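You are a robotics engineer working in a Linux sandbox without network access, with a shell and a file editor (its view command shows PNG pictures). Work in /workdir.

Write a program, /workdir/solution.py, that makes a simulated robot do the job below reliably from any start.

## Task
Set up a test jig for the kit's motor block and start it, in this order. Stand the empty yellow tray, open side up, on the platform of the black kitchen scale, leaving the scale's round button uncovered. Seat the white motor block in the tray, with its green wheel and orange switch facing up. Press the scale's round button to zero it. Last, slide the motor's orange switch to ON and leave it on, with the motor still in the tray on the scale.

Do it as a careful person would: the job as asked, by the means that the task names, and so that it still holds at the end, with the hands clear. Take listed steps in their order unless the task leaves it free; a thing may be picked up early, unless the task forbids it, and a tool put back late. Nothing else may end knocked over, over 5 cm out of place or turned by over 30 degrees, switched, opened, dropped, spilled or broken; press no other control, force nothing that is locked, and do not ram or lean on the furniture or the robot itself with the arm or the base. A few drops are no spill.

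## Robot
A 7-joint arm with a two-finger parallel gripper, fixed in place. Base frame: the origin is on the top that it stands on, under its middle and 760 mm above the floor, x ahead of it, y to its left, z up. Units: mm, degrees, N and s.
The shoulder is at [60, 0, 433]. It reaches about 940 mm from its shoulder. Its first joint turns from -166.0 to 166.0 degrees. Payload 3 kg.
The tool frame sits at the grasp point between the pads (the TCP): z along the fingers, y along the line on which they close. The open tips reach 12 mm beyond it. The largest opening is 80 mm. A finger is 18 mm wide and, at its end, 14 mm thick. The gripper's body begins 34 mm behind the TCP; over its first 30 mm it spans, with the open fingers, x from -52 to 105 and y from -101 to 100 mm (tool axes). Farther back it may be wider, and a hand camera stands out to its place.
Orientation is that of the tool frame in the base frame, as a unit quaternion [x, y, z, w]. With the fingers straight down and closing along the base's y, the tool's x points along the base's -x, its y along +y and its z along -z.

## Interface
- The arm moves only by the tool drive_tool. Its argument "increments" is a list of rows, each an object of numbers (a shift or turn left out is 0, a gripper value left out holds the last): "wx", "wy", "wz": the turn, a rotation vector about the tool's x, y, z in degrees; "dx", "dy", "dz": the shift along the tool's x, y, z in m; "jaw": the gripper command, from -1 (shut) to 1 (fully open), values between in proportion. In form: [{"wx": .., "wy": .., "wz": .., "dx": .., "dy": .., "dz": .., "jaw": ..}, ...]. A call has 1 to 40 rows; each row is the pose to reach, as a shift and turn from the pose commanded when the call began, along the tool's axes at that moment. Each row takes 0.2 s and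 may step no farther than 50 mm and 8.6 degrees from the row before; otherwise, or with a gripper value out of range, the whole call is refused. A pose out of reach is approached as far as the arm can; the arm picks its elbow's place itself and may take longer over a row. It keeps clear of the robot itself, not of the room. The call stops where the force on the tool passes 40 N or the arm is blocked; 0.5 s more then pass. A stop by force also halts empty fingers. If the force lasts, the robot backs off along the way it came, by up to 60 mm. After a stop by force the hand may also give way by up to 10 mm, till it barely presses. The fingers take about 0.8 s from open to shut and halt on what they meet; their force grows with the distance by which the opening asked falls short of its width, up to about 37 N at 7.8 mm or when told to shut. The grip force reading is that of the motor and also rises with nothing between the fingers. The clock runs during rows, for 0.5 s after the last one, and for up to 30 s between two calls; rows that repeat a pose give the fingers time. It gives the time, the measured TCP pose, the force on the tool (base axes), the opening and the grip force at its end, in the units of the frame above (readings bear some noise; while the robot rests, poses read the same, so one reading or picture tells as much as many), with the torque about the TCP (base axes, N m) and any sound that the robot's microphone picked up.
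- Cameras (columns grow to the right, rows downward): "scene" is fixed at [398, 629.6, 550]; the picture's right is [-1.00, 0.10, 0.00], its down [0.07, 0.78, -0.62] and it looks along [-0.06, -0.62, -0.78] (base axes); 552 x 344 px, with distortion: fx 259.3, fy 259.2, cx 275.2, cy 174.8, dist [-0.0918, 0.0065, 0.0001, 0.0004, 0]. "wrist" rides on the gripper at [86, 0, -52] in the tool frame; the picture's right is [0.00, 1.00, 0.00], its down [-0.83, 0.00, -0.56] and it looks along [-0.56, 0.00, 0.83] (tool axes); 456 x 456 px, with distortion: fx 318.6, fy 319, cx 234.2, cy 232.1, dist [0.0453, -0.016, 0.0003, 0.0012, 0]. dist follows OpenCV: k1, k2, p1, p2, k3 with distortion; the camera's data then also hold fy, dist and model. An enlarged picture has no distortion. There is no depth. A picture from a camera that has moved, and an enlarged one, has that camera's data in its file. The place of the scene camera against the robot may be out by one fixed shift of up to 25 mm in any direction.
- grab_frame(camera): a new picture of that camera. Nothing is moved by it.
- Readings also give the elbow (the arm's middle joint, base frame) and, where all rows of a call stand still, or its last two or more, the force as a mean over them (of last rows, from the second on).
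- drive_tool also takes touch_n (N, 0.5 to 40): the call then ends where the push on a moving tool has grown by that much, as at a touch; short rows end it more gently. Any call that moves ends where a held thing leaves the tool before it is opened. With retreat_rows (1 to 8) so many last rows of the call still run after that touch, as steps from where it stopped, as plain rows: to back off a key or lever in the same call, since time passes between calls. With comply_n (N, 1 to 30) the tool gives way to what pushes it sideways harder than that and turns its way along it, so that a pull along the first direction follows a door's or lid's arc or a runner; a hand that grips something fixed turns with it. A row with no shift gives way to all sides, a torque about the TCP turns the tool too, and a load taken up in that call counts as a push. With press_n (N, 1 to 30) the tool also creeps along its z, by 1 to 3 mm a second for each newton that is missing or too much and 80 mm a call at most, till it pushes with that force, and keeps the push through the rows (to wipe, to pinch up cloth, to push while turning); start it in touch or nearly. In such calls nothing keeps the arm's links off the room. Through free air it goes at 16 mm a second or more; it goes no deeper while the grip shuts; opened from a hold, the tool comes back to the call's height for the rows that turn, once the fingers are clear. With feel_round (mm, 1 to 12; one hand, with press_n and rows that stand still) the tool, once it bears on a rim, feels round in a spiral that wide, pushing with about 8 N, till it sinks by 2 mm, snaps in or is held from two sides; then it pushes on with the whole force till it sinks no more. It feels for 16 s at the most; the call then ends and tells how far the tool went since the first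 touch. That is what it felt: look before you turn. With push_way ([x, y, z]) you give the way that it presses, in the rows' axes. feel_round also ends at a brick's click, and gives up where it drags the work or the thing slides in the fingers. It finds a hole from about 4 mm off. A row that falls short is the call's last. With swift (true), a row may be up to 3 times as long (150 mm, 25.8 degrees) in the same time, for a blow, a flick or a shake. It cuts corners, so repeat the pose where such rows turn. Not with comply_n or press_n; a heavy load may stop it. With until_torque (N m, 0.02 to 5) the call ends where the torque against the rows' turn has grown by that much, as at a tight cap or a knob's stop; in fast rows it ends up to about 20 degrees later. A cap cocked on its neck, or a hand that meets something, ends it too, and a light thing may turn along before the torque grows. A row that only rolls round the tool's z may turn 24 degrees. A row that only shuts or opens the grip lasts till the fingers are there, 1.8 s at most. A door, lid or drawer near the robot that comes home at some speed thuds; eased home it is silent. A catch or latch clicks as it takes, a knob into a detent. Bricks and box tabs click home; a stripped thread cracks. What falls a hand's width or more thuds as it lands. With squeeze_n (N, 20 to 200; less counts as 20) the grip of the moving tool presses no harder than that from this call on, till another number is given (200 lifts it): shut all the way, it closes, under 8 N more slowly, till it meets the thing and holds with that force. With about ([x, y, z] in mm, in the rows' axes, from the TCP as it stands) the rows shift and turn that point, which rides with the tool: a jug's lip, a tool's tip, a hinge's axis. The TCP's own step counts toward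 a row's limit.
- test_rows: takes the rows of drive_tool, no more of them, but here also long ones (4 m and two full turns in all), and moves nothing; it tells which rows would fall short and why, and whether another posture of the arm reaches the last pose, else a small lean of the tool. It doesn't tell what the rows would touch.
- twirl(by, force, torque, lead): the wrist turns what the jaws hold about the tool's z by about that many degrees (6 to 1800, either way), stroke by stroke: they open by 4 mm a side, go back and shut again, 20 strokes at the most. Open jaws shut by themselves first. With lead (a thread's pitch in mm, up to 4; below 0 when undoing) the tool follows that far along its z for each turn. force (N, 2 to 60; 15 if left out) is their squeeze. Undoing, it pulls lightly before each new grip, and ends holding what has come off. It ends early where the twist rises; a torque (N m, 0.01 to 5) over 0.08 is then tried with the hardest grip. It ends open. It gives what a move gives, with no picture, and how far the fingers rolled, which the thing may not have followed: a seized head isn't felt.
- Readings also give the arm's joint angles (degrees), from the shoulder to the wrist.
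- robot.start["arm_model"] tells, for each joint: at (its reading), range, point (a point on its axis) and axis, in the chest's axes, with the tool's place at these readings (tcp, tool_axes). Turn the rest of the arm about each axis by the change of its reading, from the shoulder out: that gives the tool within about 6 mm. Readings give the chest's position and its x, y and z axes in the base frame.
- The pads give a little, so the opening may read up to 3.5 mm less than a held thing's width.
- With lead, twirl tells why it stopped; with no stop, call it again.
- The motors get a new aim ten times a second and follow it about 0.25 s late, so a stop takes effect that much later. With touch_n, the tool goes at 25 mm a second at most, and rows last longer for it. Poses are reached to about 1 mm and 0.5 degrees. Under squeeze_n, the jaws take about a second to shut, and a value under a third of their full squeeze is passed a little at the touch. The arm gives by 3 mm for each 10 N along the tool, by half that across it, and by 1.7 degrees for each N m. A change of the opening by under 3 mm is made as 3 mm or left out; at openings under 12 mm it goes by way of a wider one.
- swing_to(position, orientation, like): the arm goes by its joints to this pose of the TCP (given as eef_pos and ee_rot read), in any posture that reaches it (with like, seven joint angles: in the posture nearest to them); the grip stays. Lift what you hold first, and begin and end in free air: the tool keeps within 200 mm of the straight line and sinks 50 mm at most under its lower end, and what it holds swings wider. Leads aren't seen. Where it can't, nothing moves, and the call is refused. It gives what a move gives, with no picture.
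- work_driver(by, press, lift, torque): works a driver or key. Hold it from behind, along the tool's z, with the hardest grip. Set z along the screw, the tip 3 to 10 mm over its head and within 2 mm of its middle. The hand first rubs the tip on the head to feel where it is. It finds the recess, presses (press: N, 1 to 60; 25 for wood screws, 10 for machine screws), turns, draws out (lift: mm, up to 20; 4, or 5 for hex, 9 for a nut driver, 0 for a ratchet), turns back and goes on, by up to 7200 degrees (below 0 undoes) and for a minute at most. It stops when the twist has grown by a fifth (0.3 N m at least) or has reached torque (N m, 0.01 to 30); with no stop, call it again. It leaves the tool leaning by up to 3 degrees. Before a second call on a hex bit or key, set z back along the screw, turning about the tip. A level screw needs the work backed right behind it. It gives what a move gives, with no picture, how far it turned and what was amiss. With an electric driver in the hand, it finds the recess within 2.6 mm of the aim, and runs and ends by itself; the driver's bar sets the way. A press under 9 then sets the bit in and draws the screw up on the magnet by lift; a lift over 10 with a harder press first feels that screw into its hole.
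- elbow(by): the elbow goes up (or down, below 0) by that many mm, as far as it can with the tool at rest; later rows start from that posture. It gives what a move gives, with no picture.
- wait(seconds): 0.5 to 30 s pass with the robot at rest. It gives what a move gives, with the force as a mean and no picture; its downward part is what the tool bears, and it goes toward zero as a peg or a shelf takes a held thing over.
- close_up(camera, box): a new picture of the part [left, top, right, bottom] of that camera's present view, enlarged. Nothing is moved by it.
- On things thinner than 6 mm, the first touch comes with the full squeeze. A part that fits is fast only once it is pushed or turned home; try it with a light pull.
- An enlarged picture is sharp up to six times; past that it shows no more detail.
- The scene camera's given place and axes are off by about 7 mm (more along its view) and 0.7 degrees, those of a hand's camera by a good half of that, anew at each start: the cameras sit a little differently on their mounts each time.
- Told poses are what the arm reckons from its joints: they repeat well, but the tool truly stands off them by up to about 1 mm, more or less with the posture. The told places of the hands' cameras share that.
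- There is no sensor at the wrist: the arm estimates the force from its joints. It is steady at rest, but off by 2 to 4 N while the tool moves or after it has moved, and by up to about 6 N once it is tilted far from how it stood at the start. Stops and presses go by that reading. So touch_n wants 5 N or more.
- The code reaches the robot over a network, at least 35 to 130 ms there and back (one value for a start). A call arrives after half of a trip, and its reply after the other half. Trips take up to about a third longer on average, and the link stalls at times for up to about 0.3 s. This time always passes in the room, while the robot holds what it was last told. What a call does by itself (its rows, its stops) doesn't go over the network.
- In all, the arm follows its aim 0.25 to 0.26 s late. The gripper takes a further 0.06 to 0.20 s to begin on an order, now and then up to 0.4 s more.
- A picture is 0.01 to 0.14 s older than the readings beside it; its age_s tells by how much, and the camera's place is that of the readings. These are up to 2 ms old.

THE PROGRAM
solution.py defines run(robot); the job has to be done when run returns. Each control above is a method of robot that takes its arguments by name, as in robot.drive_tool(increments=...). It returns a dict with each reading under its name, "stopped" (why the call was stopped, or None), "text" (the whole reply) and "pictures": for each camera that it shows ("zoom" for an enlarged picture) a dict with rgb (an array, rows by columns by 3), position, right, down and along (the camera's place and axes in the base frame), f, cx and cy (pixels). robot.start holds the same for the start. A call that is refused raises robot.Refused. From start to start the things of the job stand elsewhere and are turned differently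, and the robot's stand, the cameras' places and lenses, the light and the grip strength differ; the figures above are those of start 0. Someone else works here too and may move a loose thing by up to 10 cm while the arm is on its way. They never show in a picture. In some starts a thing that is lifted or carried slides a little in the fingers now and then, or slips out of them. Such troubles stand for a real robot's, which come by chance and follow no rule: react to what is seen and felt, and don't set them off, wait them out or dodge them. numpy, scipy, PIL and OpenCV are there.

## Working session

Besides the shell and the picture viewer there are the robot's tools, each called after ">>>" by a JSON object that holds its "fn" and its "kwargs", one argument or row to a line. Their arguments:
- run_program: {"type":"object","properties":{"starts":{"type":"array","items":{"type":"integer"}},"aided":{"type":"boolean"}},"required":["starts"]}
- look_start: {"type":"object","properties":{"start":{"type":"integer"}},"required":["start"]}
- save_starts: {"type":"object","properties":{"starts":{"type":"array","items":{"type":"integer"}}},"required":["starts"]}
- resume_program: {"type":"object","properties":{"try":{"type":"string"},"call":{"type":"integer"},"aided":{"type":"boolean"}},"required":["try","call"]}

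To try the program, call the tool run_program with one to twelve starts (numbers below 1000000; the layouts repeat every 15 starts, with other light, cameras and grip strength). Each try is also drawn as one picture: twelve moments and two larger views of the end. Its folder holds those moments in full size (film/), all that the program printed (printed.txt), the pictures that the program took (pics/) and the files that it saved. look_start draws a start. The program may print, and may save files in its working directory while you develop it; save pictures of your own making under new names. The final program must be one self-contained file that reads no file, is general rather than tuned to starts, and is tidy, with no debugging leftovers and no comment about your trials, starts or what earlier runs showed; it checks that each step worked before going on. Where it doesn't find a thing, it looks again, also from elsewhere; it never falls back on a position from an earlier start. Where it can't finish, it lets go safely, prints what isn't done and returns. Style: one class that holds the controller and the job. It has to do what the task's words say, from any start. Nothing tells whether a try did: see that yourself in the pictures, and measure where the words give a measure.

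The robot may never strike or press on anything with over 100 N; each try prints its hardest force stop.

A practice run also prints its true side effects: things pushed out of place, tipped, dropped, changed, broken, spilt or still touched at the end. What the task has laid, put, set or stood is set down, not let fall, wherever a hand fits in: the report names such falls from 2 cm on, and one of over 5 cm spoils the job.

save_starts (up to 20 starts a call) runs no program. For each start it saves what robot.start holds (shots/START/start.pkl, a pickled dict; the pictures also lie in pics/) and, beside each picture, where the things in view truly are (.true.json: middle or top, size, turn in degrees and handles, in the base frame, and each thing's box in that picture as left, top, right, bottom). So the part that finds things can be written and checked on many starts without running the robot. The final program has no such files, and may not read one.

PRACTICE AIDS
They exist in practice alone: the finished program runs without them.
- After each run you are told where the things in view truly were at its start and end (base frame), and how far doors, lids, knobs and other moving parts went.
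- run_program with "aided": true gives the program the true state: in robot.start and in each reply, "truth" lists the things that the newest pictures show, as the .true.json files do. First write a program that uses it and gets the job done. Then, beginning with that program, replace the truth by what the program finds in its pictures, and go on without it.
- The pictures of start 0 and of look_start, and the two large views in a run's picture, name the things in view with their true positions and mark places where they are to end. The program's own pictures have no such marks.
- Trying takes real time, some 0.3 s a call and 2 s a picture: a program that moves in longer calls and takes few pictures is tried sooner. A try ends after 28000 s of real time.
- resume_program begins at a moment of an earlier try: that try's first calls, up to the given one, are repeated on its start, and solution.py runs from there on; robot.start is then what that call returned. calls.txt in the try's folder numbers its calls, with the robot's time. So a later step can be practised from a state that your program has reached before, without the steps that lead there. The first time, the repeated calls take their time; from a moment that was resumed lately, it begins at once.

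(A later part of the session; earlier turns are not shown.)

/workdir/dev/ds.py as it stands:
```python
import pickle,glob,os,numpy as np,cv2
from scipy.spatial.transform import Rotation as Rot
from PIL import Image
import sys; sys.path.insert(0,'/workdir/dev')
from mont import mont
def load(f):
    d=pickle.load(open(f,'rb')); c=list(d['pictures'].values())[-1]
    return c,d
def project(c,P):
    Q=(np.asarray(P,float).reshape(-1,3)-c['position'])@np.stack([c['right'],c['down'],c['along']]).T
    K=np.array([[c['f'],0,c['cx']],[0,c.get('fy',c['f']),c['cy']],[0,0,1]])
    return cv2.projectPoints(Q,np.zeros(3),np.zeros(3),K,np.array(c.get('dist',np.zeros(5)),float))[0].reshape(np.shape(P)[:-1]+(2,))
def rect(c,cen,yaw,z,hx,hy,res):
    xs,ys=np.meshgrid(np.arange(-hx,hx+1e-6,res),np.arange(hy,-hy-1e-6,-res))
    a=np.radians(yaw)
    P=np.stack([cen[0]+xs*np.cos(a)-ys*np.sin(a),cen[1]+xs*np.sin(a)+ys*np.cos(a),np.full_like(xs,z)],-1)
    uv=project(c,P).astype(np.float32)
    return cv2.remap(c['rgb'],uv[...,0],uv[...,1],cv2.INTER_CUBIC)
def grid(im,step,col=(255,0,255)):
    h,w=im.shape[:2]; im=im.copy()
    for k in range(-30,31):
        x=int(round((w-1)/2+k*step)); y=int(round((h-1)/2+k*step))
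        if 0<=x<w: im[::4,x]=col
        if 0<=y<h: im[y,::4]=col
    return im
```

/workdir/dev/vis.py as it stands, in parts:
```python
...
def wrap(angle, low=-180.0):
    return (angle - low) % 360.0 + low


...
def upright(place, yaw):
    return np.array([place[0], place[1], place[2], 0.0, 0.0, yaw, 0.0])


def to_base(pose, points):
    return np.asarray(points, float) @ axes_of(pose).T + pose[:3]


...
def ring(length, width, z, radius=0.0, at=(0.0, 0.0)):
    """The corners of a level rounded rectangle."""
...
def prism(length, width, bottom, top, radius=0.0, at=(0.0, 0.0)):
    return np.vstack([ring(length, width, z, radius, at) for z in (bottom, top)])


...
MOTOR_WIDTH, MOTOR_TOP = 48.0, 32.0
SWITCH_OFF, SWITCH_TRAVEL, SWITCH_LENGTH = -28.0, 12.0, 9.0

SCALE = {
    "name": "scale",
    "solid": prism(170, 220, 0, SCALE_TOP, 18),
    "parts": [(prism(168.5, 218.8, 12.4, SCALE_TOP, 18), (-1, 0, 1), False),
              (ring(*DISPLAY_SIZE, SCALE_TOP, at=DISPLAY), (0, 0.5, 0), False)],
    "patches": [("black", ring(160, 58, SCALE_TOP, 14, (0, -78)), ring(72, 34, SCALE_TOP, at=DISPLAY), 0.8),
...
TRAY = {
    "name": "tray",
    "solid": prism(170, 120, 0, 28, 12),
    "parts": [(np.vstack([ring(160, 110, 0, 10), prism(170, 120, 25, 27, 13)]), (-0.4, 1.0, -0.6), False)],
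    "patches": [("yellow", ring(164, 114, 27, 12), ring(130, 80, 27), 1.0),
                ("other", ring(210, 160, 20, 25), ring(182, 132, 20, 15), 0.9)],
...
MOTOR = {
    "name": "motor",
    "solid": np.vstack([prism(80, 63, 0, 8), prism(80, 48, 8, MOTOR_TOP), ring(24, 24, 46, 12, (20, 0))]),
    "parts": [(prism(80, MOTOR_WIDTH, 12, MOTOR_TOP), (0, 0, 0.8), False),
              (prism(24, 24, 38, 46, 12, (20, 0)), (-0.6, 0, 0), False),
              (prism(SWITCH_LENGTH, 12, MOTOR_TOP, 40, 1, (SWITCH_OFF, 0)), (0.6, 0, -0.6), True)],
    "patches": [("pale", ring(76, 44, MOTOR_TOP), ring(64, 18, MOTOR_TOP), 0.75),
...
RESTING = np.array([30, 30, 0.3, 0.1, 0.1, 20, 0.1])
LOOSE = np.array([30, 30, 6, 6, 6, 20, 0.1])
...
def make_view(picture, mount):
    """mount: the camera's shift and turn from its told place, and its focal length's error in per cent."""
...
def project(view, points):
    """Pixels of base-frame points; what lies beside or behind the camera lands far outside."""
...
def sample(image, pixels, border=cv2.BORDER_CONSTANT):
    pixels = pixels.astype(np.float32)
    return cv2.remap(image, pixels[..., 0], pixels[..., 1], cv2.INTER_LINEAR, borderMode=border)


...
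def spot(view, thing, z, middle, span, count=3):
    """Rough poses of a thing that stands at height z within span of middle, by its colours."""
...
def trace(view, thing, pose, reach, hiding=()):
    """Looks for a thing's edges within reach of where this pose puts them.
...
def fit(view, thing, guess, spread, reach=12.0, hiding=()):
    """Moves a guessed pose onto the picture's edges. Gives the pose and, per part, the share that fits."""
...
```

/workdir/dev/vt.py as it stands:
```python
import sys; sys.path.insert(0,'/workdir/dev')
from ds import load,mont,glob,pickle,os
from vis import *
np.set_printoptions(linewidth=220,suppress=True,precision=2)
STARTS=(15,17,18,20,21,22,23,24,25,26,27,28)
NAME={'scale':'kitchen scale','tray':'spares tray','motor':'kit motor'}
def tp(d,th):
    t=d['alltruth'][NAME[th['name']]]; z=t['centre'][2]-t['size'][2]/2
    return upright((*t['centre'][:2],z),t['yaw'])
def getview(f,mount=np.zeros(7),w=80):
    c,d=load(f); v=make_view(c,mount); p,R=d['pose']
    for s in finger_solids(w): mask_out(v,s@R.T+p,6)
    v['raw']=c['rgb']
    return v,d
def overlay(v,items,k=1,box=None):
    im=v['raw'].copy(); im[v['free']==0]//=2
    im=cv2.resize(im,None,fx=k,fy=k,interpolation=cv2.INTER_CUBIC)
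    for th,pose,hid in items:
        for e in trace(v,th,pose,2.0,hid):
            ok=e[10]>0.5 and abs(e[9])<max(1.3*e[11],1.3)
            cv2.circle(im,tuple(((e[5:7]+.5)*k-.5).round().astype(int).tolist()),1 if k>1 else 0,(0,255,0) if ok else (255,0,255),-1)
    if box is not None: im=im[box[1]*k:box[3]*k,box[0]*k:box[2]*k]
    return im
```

View /tmp/a.png

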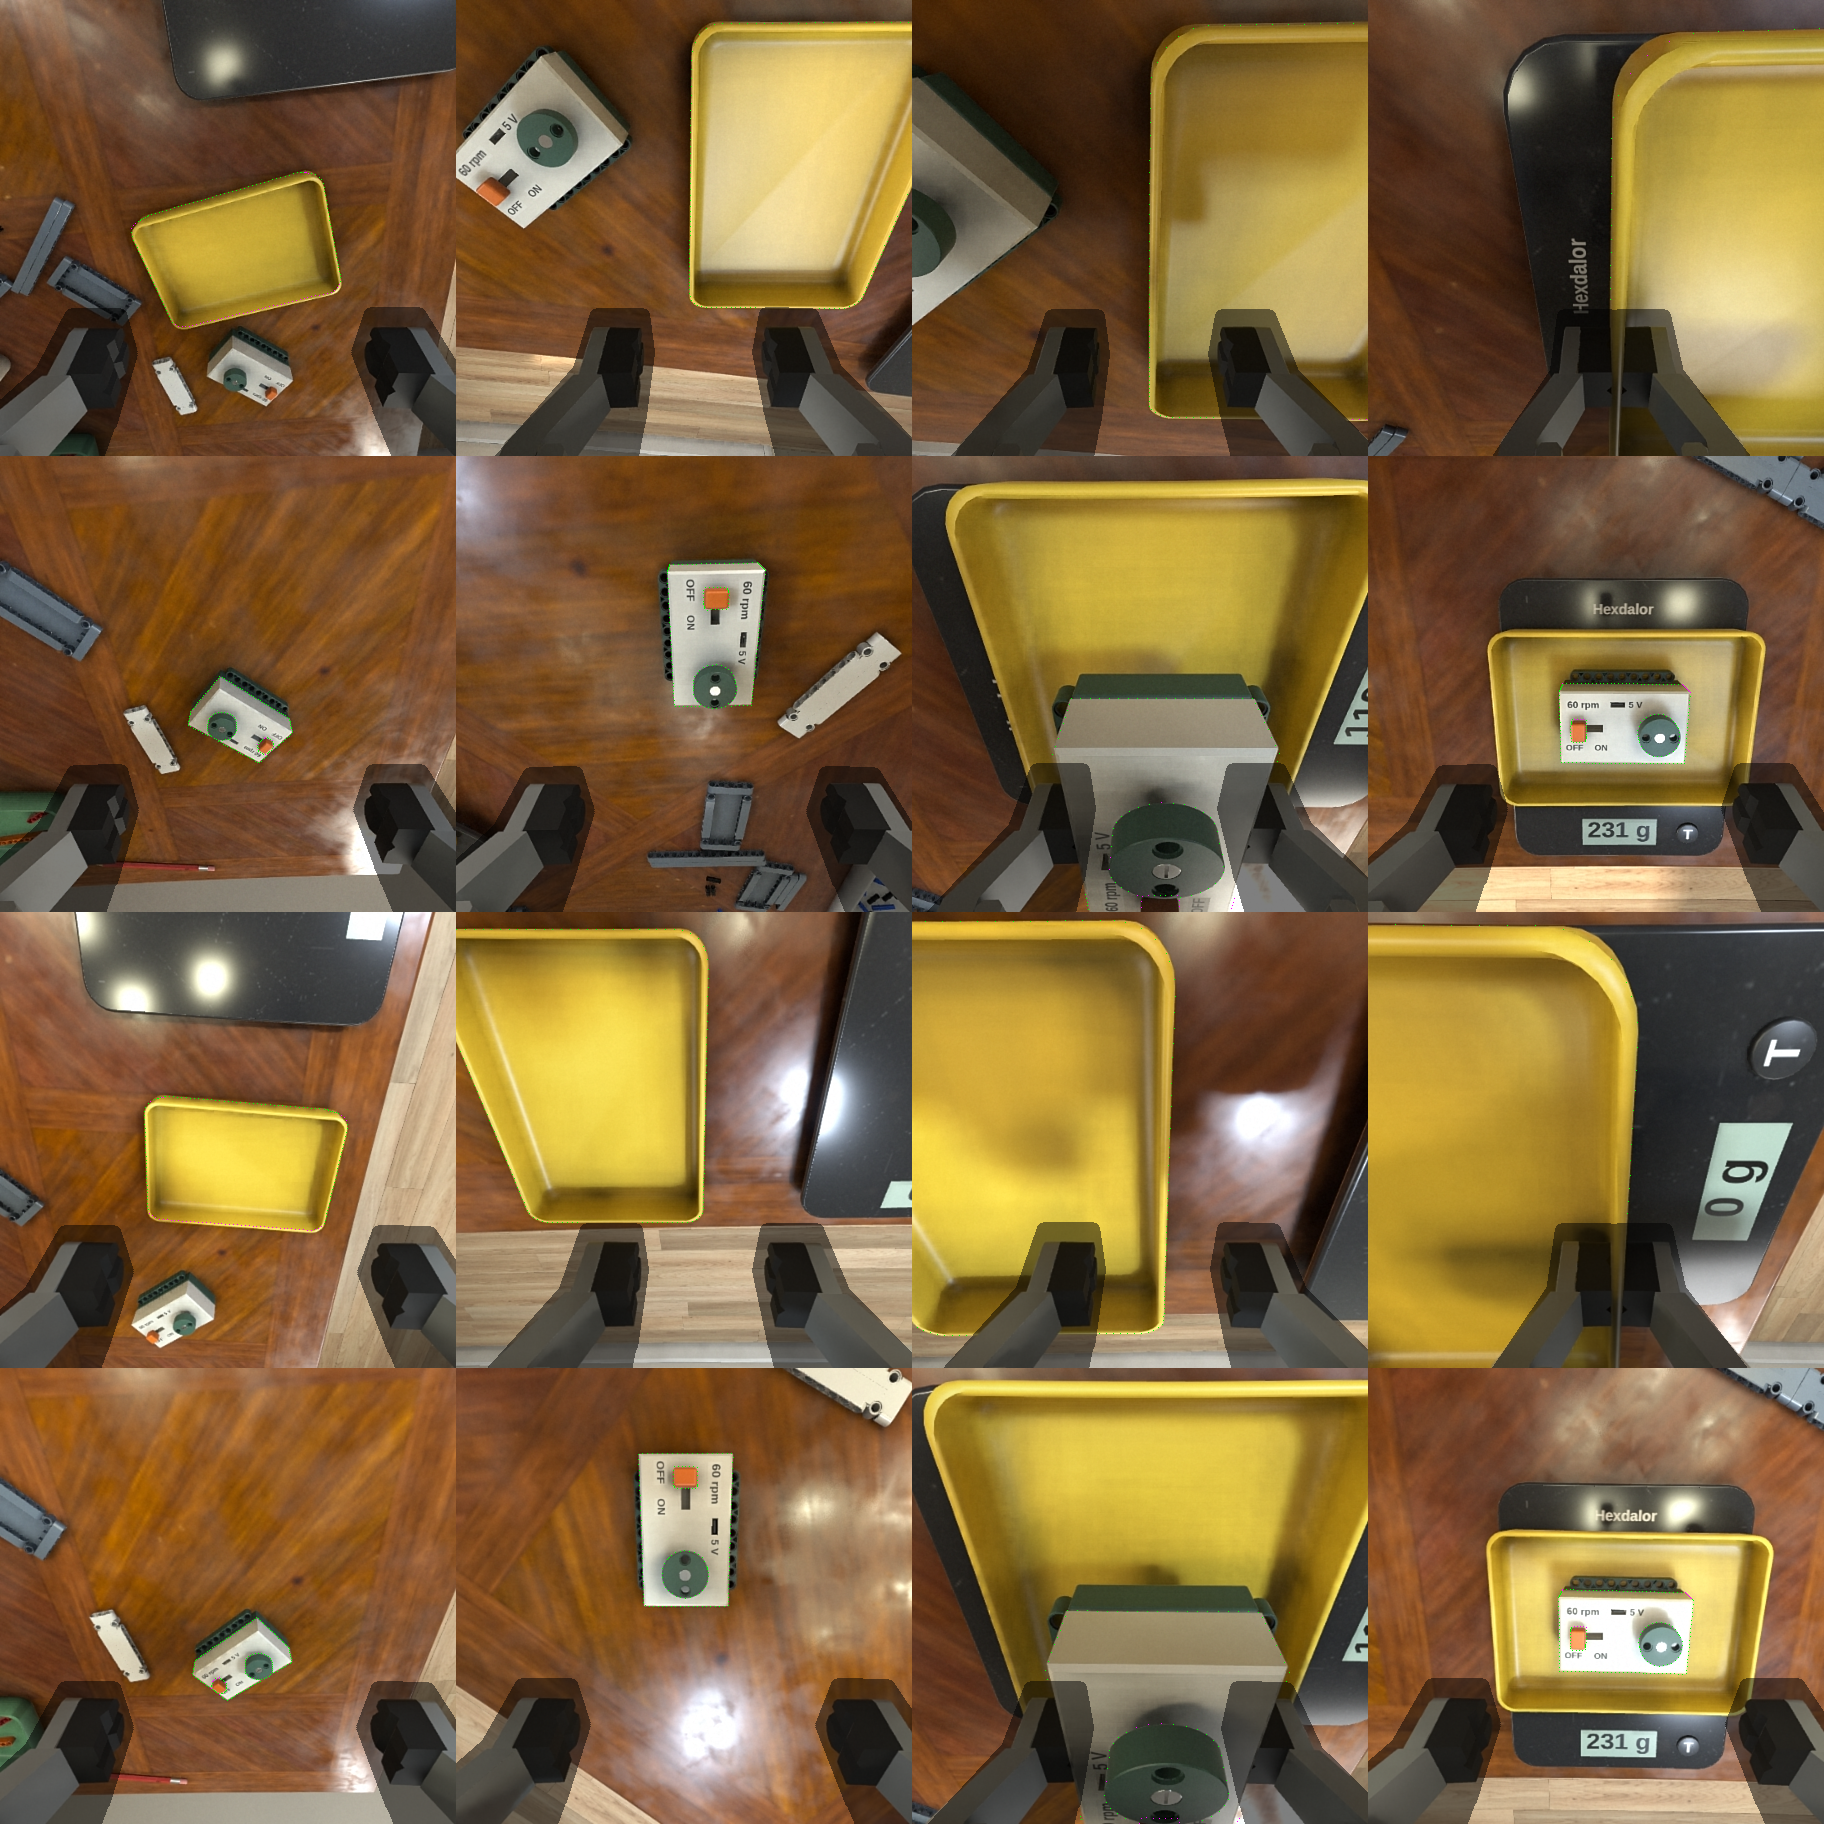

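```bash
cd /workdir; cat > /tmp/t4.py <<'E'
import sys; sys.path.insert(0,'/workdir/dev')
from vt import *
M=pickle.load(open('dev/mounts.pkl','rb'))
def data(th,names):
    D=[]
    for s in STARTS:
        for n,w in names:
            try: v,d=getview(f'runs/006_start{s}/{n}.pkl',M[s],w)
            except: continue
            T=tp(d,th); p,sh=fit(v,th,T,RESTING,6)
            if np.nanmin(sh)>.5 : D.append([v,p])
    return D
def cost(th,D):
    c=[]
    for v,p in D:
        e=trace(v,th,p,2.5); c.append(np.mean(np.minimum((e[:,9]/e[:,11])**2,2.0)))
    return np.mean(c)
def opt(th,mk,x,D):
    x=np.array(x,float)
    for st in (1,1,.5,.25):
        T=dict(th,parts=mk(*x))
        for d in D: d[1]=fit(d[0],T,d[1],RESTING,3)[0]
        b=cost(T,D)
        for i in range(len(x)):
            for sg in (1,-1):
                while True:
                    y=x.copy(); y[i]+=sg*st; c=cost(dict(th,parts=mk(*y)),D)
                    if c<b-1e-4: b=c;x=y
                    else: break
        print(st,x,b)
if sys.argv[1]=='t':
    D=data(TRAY,(('sc0',80),('sc1',80),('tr0',80),('t0_130',40),('t5',80),('m6',80)))
    opt(TRAY,lambda a,r0,l,w,z0,z1,r:[(np.vstack([ring(l-a,w-a,1,r0),prism(l,w,z0,z1,r)]),(-0.4,1,-.6),False)],[4,10,170,120,25,27,13],D)
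else:
    D=data(MOTOR,(('m0_0',80),('m0_110h',80),('m0_45h',80),('m5',80),('m6',80)))
    opt(MOTOR,lambda l,w,z0,z1,d,w0,w1,wx,sl,sw,s1,sx:[(prism(l,w,z0,z1),(0,0,.8),False),(prism(d,d,w0,w1,d/2,(wx,0)),(-.6,0,0),False),(prism(sl,sw,32,s1,1,(sx,0)),(.6,0,-.6),True)],[80,48,12,32,24,38,46,20,9,12,40,-28],D)
E
export OMP_NUM_THREADS=1; python3 /tmp/t4.py t & python3 /tmp/t4.py m > /tmp/m.txt; wait; cat /tmp/m.txt
```

```text
1 [  4.   8. 170. 120.  18.  27.  12.] 0.19967339090186875
1 [  4.   8. 170. 120.  15.  27.  12.] 0.15839328765383112
0.5 [  4.    8.5 170.  120.   12.5  27.   12. ] 0.14260078219052866
0.25 [  4.     8.75 170.25 120.    12.    27.    12.  ] 0.1275236810835627
1 [ 80.  48.  12.  31.  24.  39.  46.  20.   7.  11.  40. -28.] 0.1248204954961419
1 [ 80.  48.  12.  31.  24.  39.  46.  20.   8.  11.  39. -28.] 0.0981703608426948
0.5 [ 80.   48.   12.   31.   24.   38.5  46.   20.    8.   11.   39.5 -28. ] 0.09092974543561108
0.25 [ 80.    48.    12.    31.    24.    38.5   45.75  20.     8.    11.    39.25 -28.  ] 0.08849810886504395
```

```bash
cd /workdir; python3 - <<'E'
s=open('dev/vis.py').read()
s=s.replace("ring(160, 110, 0, 10), prism(170, 120, 25, 27, 13)","ring(166, 116, 1, 9), prism(170, 120, 12, 27, 12)")
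s=s.replace("prism(80, MOTOR_WIDTH, 12, MOTOR_TOP), (0","prism(80, MOTOR_WIDTH, 12, 31), (0")
s=s.replace("prism(24, 24, 38, 46, 12, (20, 0))","prism(24, 24, 38.5, 45.8, 12, (20, 0))")
s=s.replace("prism(SWITCH_LENGTH, 12, MOTOR_TOP, 40, 1","prism(SWITCH_LENGTH, 11, MOTOR_TOP, 39.3, 1")
s=s.replace("-28.0, 12.0, 9.0","-28.0, 12.0, 8.0")
open('dev/vis.py','w').write(s)
E
cat > /tmp/t5.py <<'E'
import sys; sys.path.insert(0,'/workdir/dev')
from vt import *
import time,json
M=pickle.load(open('dev/mounts.pkl','rb'))
def foot(v):
    a=v['axes'][2]; return v['eye']+a*min(v['eye'][2]/max(-a[2],.2),900)
def test(tag,v,th,T,spread,span,mid=None):
    t0=time.time()
    vis=sample(v['free'],project(v,to_base(T,th['solid']))[None]).mean()
    out=[]
    for g in spot(v,th,T[2],foot(v) if mid is None else mid,span):
        p,sh=fit(v,th,g,spread,14)
        err=np.hypot(*(p-T)[:2]); ye=abs(wrap((p-T)[5]*360/th['period'])*th['period']/360)
        out.append((round(err),round(ye),sh))
    ok=[o for o in out if o[0]<TOL and o[1]<6]; bad=[o for o in out if not(o[0]<TOL and o[1]<6)]
    m=lambda o:np.nanmean(o[2]) if np.isfinite(o[2]).any() else 0
    if (vis>.9 and (not ok or max(map(m,ok))<.75)) or any(m(o)>.5 for o in bad): print(tag,th['name'],'vis %.2f'%vis,*out)
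    return time.time()-t0
tt=[]
if sys.argv[1]=='w':
  TOL=14
  for s in STARTS:
    for n in ('sc0','sc1','sc2','tr0','t5','m0_0','m0_110h','m5','m6'):
        try: v,d=getview(f'runs/006_start{s}/{n}.pkl',M[s] if n[:2]!='sc' else np.zeros(7))
        except: continue
        for th in (SCALE,TRAY,MOTOR):
            try: T=tp(d,th)
            except KeyError: T=upright((0,0,0),0)
            tt.append(test((s,n),v,th,T,LOOSE*[1,1,1,.15,.15,1,1] if n[:2]=='sc' else RESTING,380))
else:
  for s in range(15):
    d=pickle.load(open(f'shots/{s}/start.pkl','rb'))
    tr={}
    for c in ('wrist','scene'):
        for t in json.load(open(f'shots/{s}/pics/000_{c}.true.json'))['things']:
            if 'foot_top_z' in t: tr[t['name']]=t
    for c in ('wrist','scene'):
        v=make_view(d['pictures'][c],np.zeros(7)); TOL=14 if c=='wrist' else 60
        for th in (SCALE,TRAY,MOTOR):
            try: T=tp({'alltruth':tr},th)
            except KeyError: T=upright((0,0,0),0)
            tt.append(test((s,c),v,th,T,LOOSE*[1,1,1 if c=='wrist' else 3,.15,.15,1,1],380 if c=='wrist' else 600,None if c=='wrist' else (500,200)))
print(np.mean(tt),np.max(tt))
E
export OMP_NUM_THREADS=1; python3 /tmp/t5.py w 2>/dev/null & python3 /tmp/t5.py s > /tmp/m.txt 2>/dev/null; wait; cat /tmp/m.txt
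```

```text
(15, 'sc0') tray vis 1.00 (3, 1, array([0.96])) (48, 1, array([0.46])) (22, 1, array([0.52]))
(15, 'sc1') tray vis 0.50 (2, 1, array([0.98])) (36, 89, array([0.65])) (34, 89, array([0.66]))
(15, 'sc2') scale vis 1.00 (1, 0, array([0.79, 0.64])) (30, 18, array([0.1, 0.2])) (12, 8, array([0.14, 0.43]))
(15, 'sc2') tray vis 0.50 (1, 1, array([1.])) (36, 89, array([0.67])) (60, 1, array([0.38]))
(15, 't5') scale vis 1.00 (1, 0, array([0.82, 1.  ])) (173, 180, array([0.15, 1.  ])) (173, 180, array([0.14, 1.  ]))
(15, 'm5') scale vis 1.00 (1, 0, array([0.82, 1.  ])) (174, 180, array([0.14, 1.  ])) (174, 180, array([0.14, 1.  ]))
(15, 'm6') scale vis 1.00 (1, 0, array([0.63, 1.  ])) (174, 180, array([0.13, 1.  ])) (153, 90, array([0.69, 0.23]))
(15, 'm6') tray vis 0.88 (1, 0, array([1.])) (1, 0, array([1.])) (17, 0, array([0.58]))
(17, 'sc1') scale vis 1.00 (12, 179, array([0.53, 0.45])) (60, 39, array([0.05, 0.11])) (53, 89, array([0.37, 0.01]))
(17, 'sc1') tray vis 0.25 (5, 0, array([0.98])) (32, 90, array([0.79])) (35, 9, array([0.22]))
(17, 'sc2') scale vis 1.00 (13, 180, array([0.63, 0.32])) (35, 15, array([0.1 , 0.04])) (17, 12, array([0.12, 0.32]))
(17, 'sc2') tray vis 0.50 (5, 0, array([0.99])) (31, 90, array([0.74])) (64, 0, array([0.16]))
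(17, 'tr0') tray vis 1.00 (1, 0, array([1.])) (14, 0, array([0.48])) (20, 0, array([0.57]))
(17, 't5') scale vis 1.00 (1, 0, array([0.85, 1.  ])) (173, 180, array([0.16, 1.  ])) (173, 180, array([0.16, 1.  ]))
(17, 't5') tray vis 1.00 (1, 0, array([1.])) (31, 0, array([0.51])) (1, 0, array([1.]))
(17, 'm0_110h') motor vis 1.00 (14, 39, array([0.22, 1.  , 0.13])) (41, 179, array([0.37, 1.  , 0.  ])) (24, 90, array([0.38, 0.27, 0.  ]))
(17, 'm5') scale vis 1.00 (1, 0, array([0.92, 1.  ])) (174, 180, array([0.14, 1.  ])) (1, 0, array([0.91, 1.  ]))
(17, 'm5') tray vis 1.00 (1, 0, array([1.])) (31, 0, array([0.51])) (4, 0, array([0.63]))
(17, 'm6') scale vis 1.00 (1, 0, array([0.65, 1.  ])) (174, 180, array([0.51, 1.  ])) (174, 180, array([0.51, 1.  ]))
(17, 'm6') tray vis 0.88 (1, 0, array([1.])) (15, 0, array([0.6])) (17, 0, array([0.62]))
(18, 'sc1') tray vis 0.41 (3, 0, array([0.98])) (36, 90, array([0.8])) (20, 0, array([0.37]))
(18, 'sc2') scale vis 1.00 (2, 0, array([0.87, 0.61])) (22, 14, array([0.1 , 0.14])) (20, 13, array([0.16, 0.29]))
(18, 'sc2') tray vis 0.61 (3, 0, array([1.])) (33, 90, array([0.77])) (42, 0, array([0.23]))
(18, 't5') scale vis 1.00 (1, 0, array([0.82, 1.  ])) (172, 180, array([0.17, 1.  ])) (14, 0, array([0.45, 0.65]))
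(18, 'm5') scale vis 1.00 (2, 0, array([0.82, 1.  ])) (172, 180, array([0.15, 1.  ])) (172, 180, array([0.15, 1.  ]))
(18, 'm6') scale vis 0.98 (1, 0, array([0.75, 1.  ])) (172, 180, array([0.14, 1.  ])) (133, 76, array([0.18, 0.15]))
(18, 'm6') tray vis 0.80 (1, 0, array([1.])) (15, 0, array([0.64])) (16, 0, array([0.56]))
(20, 'sc1') tray vis 0.38 (6, 0, array([0.96])) (32, 90, array([0.83])) (42, 90, array([0.43]))
(20, 'sc2') scale vis 1.00 (6, 0, array([0.84, 0.47])) (14, 8, array([0.14, 0.22])) (38, 27, array([0.11, 0.2 ]))
(20, 'sc2') tray vis 0.25 (5, 0, array([0.98])) (35, 90, array([0.94])) (29, 90, array([0.33]))
(20, 'm0_0') tray vis 0.75 (0, 0, array([1.])) (35, 90, array([0.57])) (11, 1, array([0.53]))
(21, 'sc0') tray vis 0.84 (7, 1, array([1.])) (42, 1, array([0.47])) (30, 1, array([0.53]))
(21, 'sc1') tray vis 0.50 (4, 1, array([1.])) (34, 89, array([0.72])) (37, 89, array([0.51]))
(21, 'sc2') tray vis 0.50 (5, 1, array([1.])) (36, 89, array([0.77])) (43, 89, array([0.51]))
(21, 't5') scale vis 0.96 (1, 0, array([0.82, 1.  ])) (172, 180, array([0.14, 1.  ])) (172, 180, array([0.14, 1.  ]))
(21, 'm0_0') motor vis 1.00 (12, 34, array([0.18, 1.  , 0.13])) (41, 180, array([0.26, 1.  , 0.01])) (31, 100, array([0.16, 1.  , 0.02]))
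(21, 'm5') scale vis 0.93 (1, 0, array([0.82, 1.  ])) (172, 180, array([0.11, 1.  ])) (13, 0, array([0.56, 0.62]))
(21, 'm6') scale vis 0.91 (1, 0, array([0.73, 1.  ])) (173, 180, array([0.08, 1.  ])) (154, 90, array([0.68, 0.22]))
(21, 'm6') tray vis 0.77 (1, 0, array([1.])) (14, 0, array([0.64])) (17, 0, array([0.54]))
(22, 'sc1') tray vis 0.55 (4, 0, array([0.99])) (32, 90, array([0.77])) (29, 0, array([0.45]))
(22, 'sc2') scale vis 1.00 (4, 0, array([0.85, 0.6 ])) (35, 7, array([0.25, 0.14])) (9, 12, array([0.09, 0.24]))
(22, 'sc2') tray vis 0.75 (4, 0, array([1.])) (30, 90, array([0.62])) (37, 90, array([0.64]))
(22, 'tr0') scale vis 0.50 (1, 0, array([0.98, 1.  ])) (1, 0, array([0.98, 1.  ])) (172, 180, array([0.08, 1.  ]))
(22, 'tr0') motor vis 1.00 (24, 76, array([0.19, 0.89, 0.  ])) (31, 106, array([0.2 , 0.89, 0.01]))
(22, 't5') scale vis 1.00 (1, 0, array([0.82, 1.  ])) (173, 179, array([0.15, 1.  ])) (173, 180, array([0.15, 1.  ]))
(22, 't5') motor vis 0.27 (118, 178, array([0.14, 0.36, 0.12])) (19, 90, array([0.66,  nan,  nan])) (337, 13, array([0.09, 0.23, 0.11]))
(22, 'm5') scale vis 0.91 (0, 0, array([0.81, 1.  ])) (173, 180, array([0.14, 1.  ])) (6, 5, array([0.22, 0.63]))
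(22, 'm6') scale vis 1.00 (0, 0, array([0.75, 1.  ])) (173, 180, array([0.5, 1. ])) (151, 90, array([0.7, 0. ]))
(22, 'm6') tray vis 0.77 (1, 0, array([1.])) (14, 0, array([0.62])) (17, 0, array([0.58]))
(23, 'sc1') tray vis 0.25 (6, 0, array([0.98])) (37, 90, array([0.62])) (33, 0, array([0.28]))
(23, 'sc2') scale vis 1.00 (5, 0, array([0.89, 0.35])) (15, 7, array([0.15, 0.22])) (30, 25, array([0.07, 0.2 ]))
(23, 'sc2') tray vis 0.50 (5, 0, array([1.])) (36, 90, array([0.7])) (33, 1, array([0.32]))
(23, 'tr0') tray vis 1.00 (1, 1, array([1.])) (18, 1, array([0.53])) (37, 89, array([0.42]))
(23, 't5') scale vis 0.91 (0, 0, array([0.82, 1.  ])) (13, 0, array([0.47, 0.62])) (173, 180, array([0.1, 1. ]))
(23, 't5') tray vis 1.00 (1, 0, array([1.])) (29, 0, array([0.5])) (1, 0, array([1.]))
(23, 't5') motor vis 0.32 (347, 76, array([0.52, 0.11, 0.  ])) (381, 35, array([0.13, 0.32, 0.  ])) (42, 119, array([0.23, 0.5 , 0.8 ]))
(23, 'm5') scale vis 0.89 (0, 0, array([0.81, 1.  ])) (12, 0, array([0.51, 0.61])) (173, 180, array([0.08, 1.  ]))
(23, 'm5') motor vis 0.27 (331, 101, array([0.13, 0.29, 0.  ])) (368, 31, array([0.15, 0.2 , 0.1 ])) (45, 115, array([0.2 , 0.51, 1.  ]))
(23, 'm6') scale vis 0.89 (0, 0, array([0.8, 1. ])) (173, 180, array([0.38, 1.  ])) (173, 179, array([0.38, 1.  ]))
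(23, 'm6') tray vis 0.75 (1, 0, array([1.])) (15, 0, array([0.66])) (17, 0, array([0.62]))
(24, 'sc1') tray vis 0.50 (3, 0, array([0.99])) (32, 90, array([0.76])) (45, 1, array([0.2]))
(24, 'sc2') tray vis 0.48 (2, 0, array([0.99])) (32, 90, array([0.8])) (51, 0, array([0.17]))
(24, 'tr0') tray vis 1.00 (1, 0, array([1.])) (8, 0, array([0.51])) (19, 0, array([0.53]))
(24, 't5') scale vis 1.00 (1, 0, array([0.7, 1. ])) (173, 180, array([0.13, 1.  ])) (173, 180, array([0.14, 1.  ]))
(24, 'm5') scale vis 0.98 (0, 0, array([0.81, 1.  ])) (173, 180, array([0.16, 1.  ])) (12, 0, array([0.54, 0.62]))
(24, 'm6') scale vis 1.00 (1, 0, array([0.72, 1.  ])) (174, 180, array([0.13, 1.  ])) (174, 180, array([0.13, 1.  ]))
(24, 'm6') tray vis 0.80 (1, 0, array([1.])) (16, 0, array([0.6])) (15, 0, array([0.57]))
(25, 'sc2') scale vis 1.00 (4, 1, array([0.86, 0.36])) (20, 10, array([0.09, 0.18])) (28, 19, array([0.13, 0.31]))
(25, 'sc2') tray vis 0.43 (3, 0, array([0.94])) (32, 90, array([0.74])) (43, 42, array([0.06]))
(25, 'tr0') motor vis 0.32 (55, 177, array([0.28, 0.27, 1.  ]))
(25, 't5') scale vis 1.00 (0, 0, array([0.68, 1.  ])) (173, 180, array([0.12, 1.  ])) (0, 0, array([0.68, 1.  ]))
(25, 'm5') scale vis 1.00 (1, 0, array([0.68, 1.  ])) (1, 0, array([0.68, 1.  ])) (173, 180, array([0.13, 1.  ]))
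(25, 'm6') scale vis 0.80 (1, 1, array([0.71, 1.  ])) (173, 180, array([0.1, 1. ])) (173, 180, array([0.1, 1. ]))
(25, 'm6') tray vis 0.79 (1, 0, array([1.])) (14, 0, array([0.65])) (1, 0, array([0.69]))
(26, 'sc1') tray vis 0.46 (2, 1, array([1.])) (37, 90, array([0.79])) (23, 1, array([0.58]))
(26, 'sc2') scale vis 1.00 (1, 0, array([0.93, 0.42])) (4, 0, array([0.55, 0.25])) (39, 26, array([0.1, 0.2]))
(26, 'sc2') tray vis 0.41 (2, 0, array([1.])) (36, 90, array([0.85])) (18, 0, array([0.59]))
(26, 'tr0') tray vis 1.00 (1, 1, array([1.])) (18, 1, array([0.5])) (9, 1, array([0.5]))
(26, 'tr0') motor vis 0.98 (13, 48, array([0.18, 0.86, 0.  ])) (48, 122, array([0.18, 0.46, 0.06]))
(26, 'm0_0') tray vis 0.45 (1, 1, array([1.])) (34, 89, array([0.69])) (20, 1, array([0.61]))
(26, 'm0_0') motor vis 1.00 (11, 35, array([0.21, 0.99, 0.18])) (22, 91, array([0.47, 0.17, 0.  ])) (35, 130, array([0.11, 0.97, 0.11]))
(26, 'm0_110h') tray vis 0.30 (1, 1, array([1.])) (36, 89, array([0.82])) (78, 10, array([0.15]))
(26, 'm0_110h') motor vis 1.00 (15, 40, array([0.23, 1.  , 0.1 ])) (38, 144, array([0.17, 1.  , 0.  ])) (24, 78, array([0.1, 1. , 0.1]))
(26, 'm5') tray vis 1.00 (4, 1, array([0.97])) (35, 89, array([0.4])) (37, 89, array([0.56]))
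(27, 'sc1') tray vis 0.34 (3, 1, array([1.])) (25, 1, array([0.55])) (32, 89, array([0.63]))
(27, 'sc2') scale vis 1.00 (1, 1, array([0.86, 0.41])) (7, 1, array([0.72, 0.25])) (34, 26, array([0.13, 0.13]))
(27, 'sc2') tray vis 0.50 (3, 1, array([1.])) (29, 1, array([0.32])) (18, 1, array([0.53]))
(27, 'tr0') tray vis 1.00 (1, 1, array([1.])) (19, 1, array([0.55])) (11, 1, array([0.49]))
(27, 'tr0') motor vis 0.91 (38, 141, array([0.14, 0.91, 0.04])) (31, 114, array([0.06, 0.91, 0.12]))
(27, 't5') scale vis 1.00 (1, 1, array([0.82, 1.  ])) (173, 179, array([0.11, 1.  ])) (1, 1, array([0.82, 1.  ]))
(27, 'm5') scale vis 1.00 (1, 1, array([0.82, 1.  ])) (173, 179, array([0.14, 1.  ])) (173, 179, array([0.14, 1.  ]))
(27, 'm6') scale vis 1.00 (0, 1, array([0.72, 1.  ])) (173, 179, array([0.17, 1.  ])) (173, 178, array([0.21, 1.  ]))
(27, 'm6') tray vis 0.88 (1, 1, array([1.])) (1, 1, array([1.])) (17, 0, array([0.56]))
(28, 'sc0') motor vis 0.93 (14, 3, array([0.72, 0.54, 0.75])) (25, 122, array([0.23, 0.6 , 0.  ])) (358, 62, array([0.15, 0.13, 0.2 ]))
(28, 'sc1') tray vis 0.34 (5, 0, array([0.96])) (29, 90, array([0.6])) (35, 0, array([0.23]))
(28, 'sc2') scale vis 1.00 (5, 0, array([0.77, 0.62])) (14, 12, array([0.08, 0.25])) (34, 12, array([0.09, 0.29]))
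(28, 'sc2') tray vis 0.50 (5, 0, array([1.])) (29, 90, array([0.7])) (27, 0, array([0.37]))
(28, 'tr0') tray vis 1.00 (1, 0, array([0.99])) (20, 0, array([0.57])) (3, 0, array([0.51]))
(28, 't5') scale vis 1.00 (0, 0, array([0.82, 1.  ])) (174, 180, array([0.14, 1.  ])) (0, 0, array([0.82, 1.  ]))
(28, 'm5') scale vis 1.00 (1, 0, array([0.81, 1.  ])) (174, 180, array([0.15, 1.  ])) (174, 180, array([0.16, 1.  ]))
(28, 'm6') scale vis 1.00 (1, 0, array([0.67, 1.  ])) (174, 180, array([0.53, 1.  ])) (174, 180, array([0.48, 0.66]))
(28, 'm6') tray vis 0.79 (1, 0, array([1.])) (2, 0, array([0.63])) (16, 0, array([0.53]))
1.2331931112725059 2.413975954055786
(0, 'wrist') motor vis 1.00 (13, 89, array([0.6 , 0.6 , 0.05])) (42, 112, array([0.16, 0.74, 0.27])) (39, 180, array([0.35, 0.74, 0.  ]))
(0, 'scene') motor vis 0.64 (26, 90, array([0.75, 0.39,  nan])) (53, 125, array([0.16, 1.  , 0.  ])) (381, 7, array([0.34, 0.14, 0.35]))
(1, 'wrist') tray vis 1.00 (10, 0, array([1.])) (18, 0, array([0.58])) (27, 0, array([0.52]))
(1, 'wrist') motor vis 0.91 (539, 70, array([0.51, 0.07, 0.46])) (523, 112, array([0.27, 0.44, 0.51])) (14, 77, array([0.33, 1.  ,  nan]))
(1, 'scene') motor vis 1.00 (555, 94, array([0.27, 0.03, 0.7 ])) (578, 102, array([0.33, 0.54, 0.77])) (616, 99, array([0.46, 0.24, 0.37]))
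(2, 'wrist') motor vis 1.00 (275, 42, array([0.42, 0.3 , 0.11])) (19, 43, array([0.24, 1.  , 0.1 ])) (279, 86, array([0.23, 0.09, 0.77]))
(2, 'scene') motor vis 1.00 (17, 35, array([0.44, 1.  , 0.5 ])) (395, 38, array([0.66, 0.81, 0.04])) (410, 16, array([0.47, 0.09, 0.46]))
(3, 'scene') scale vis 1.00 (401, 149, array([0.19, 0.44])) (117, 16, array([0.12, 0.47])) (371, 161, array([0.16, 0.42]))
(4, 'wrist') scale vis 0.00 (449, 180, array([1., 1.])) (449, 180, array([1., 1.])) (475, 1, array([0.09, 1.  ]))
(4, 'wrist') motor vis 1.00
(4, 'scene') scale vis 0.25 (467, 180, array([1., 1.])) (505, 159, array([0.23, 0.6 ])) (437, 160, array([0.21, 0.67]))
(4, 'scene') motor vis 1.00 (578, 1, array([0.49, 0.  , 0.39])) (542, 64, array([0.27, 0.02, 0.  ])) (625, 115, array([0.27, 0.  , 0.17]))
(5, 'scene') motor vis 1.00 (423, 37, array([0.62, 0.42, 0.37])) (410, 49, array([0.24, 0.5 , 0.31])) (441, 3, array([0.25, 0.51, 0.34]))
(7, 'scene') scale vis 1.00 (660, 171, array([0.14, 0.47])) (645, 175, array([0.05, 0.48])) (681, 153, array([0.09, 0.56]))
(7, 'scene') motor vis 1.00 (735, 130, array([0.39, 0.15, 0.3 ])) (609, 75, array([0.55, 0.  , 0.51])) (457, 58, array([0.52, 0.31, 0.  ]))
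(8, 'wrist') tray vis 0.88 (3, 1, array([0.99])) (23, 1, array([0.52])) (3, 1, array([0.99]))
(8, 'scene') scale vis 1.00 (6, 3, array([0.32, 0.27])) (168, 170, array([0.13, 0.43])) (22, 20, array([0.17, 0.34]))
(8, 'scene') motor vis 1.00 (11, 44, array([0.34, 1.  , 0.07])) (40, 175, array([0.42, 1.  , 0.21])) (445, 47, array([0.26, 0.35, 0.6 ]))
(9, 'wrist') tray vis 1.00 (4, 0, array([0.94])) (41, 0, array([0.47])) (20, 0, array([0.6]))
(9, 'wrist') motor vis 1.00 (20, 68, array([0.29, 0.71, 0.03])) (33, 141, array([0.26, 0.75, 0.03])) (34, 130, array([0.33, 0.77, 0.01]))
(9, 'scene') scale vis 1.00 (16, 1, array([0.99, 1.  ])) (17, 1, array([0.99, 1.  ])) (190, 179, array([0.12, 1.  ]))
(9, 'scene') motor vis 1.00 (307, 59, array([0.64, 0.02,  nan])) (320, 5, array([0.3 , 0.42, 0.44])) (259, 19, array([0.44, 0.33, 0.03]))
(10, 'scene') tray vis 1.00 (32, 3, array([0.35])) (49, 88, array([0.45])) (10, 2, array([0.64]))
(10, 'scene') motor vis 1.00 (40, 87, array([0.69, 0.97, 0.  ])) (47, 113, array([0.17, 0.92, 0.28])) (710, 159, array([0.28, 0.65, 0.17]))
(11, 'wrist') tray vis 0.32 (35, 89, array([0.99])) (6, 1, array([0.99])) (35, 89, array([0.99]))
(11, 'scene') motor vis 1.00 (529, 80, array([0.35, 0.32, 0.33])) (375, 94, array([0.34, 0.36, 0.33])) (523, 160, array([0.4 , 0.52, 0.42]))
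(12, 'wrist') motor vis 1.00 (68, 139, array([0.13, 0.31, 0.2 ]))
(12, 'scene') motor vis 1.00 (555, 161, array([0.67, 0.39, 0.28])) (520, 173, array([0.18, 0.57, 0.35])) (494, 153, array([0.15, 0.53, 0.24]))
(13, 'wrist') tray vis 1.00 (10, 0, array([0.99])) (23, 0, array([0.48])) (18, 0, array([0.51]))
(13, 'wrist') motor vis 1.00 (13, 9, array([0.55, 0.57, 0.38])) (46, 100, array([0.34, 0.49, 0.19])) (32, 174, array([0.28, 0.54, 0.39]))
(13, 'scene') scale vis 1.00 (404, 125, array([0.16, 0.58])) (590, 158, array([0.22, 0.79])) (487, 64, array([0.09, 0.5 ]))
(14, 'scene') scale vis 0.77 (459, 135, array([0.93, 1.  ])) (461, 135, array([0.93, 1.  ])) (141, 160, array([0.12, 0.31]))
(14, 'scene') motor vis 1.00 (458, 144, array([0.36, 0.56, 0.33])) (417, 27, array([0.08, 0.81, 0.33])) (450, 31, array([0.4 , 0.46, 0.33]))
1.820003252559238 4.5994508266448975
```

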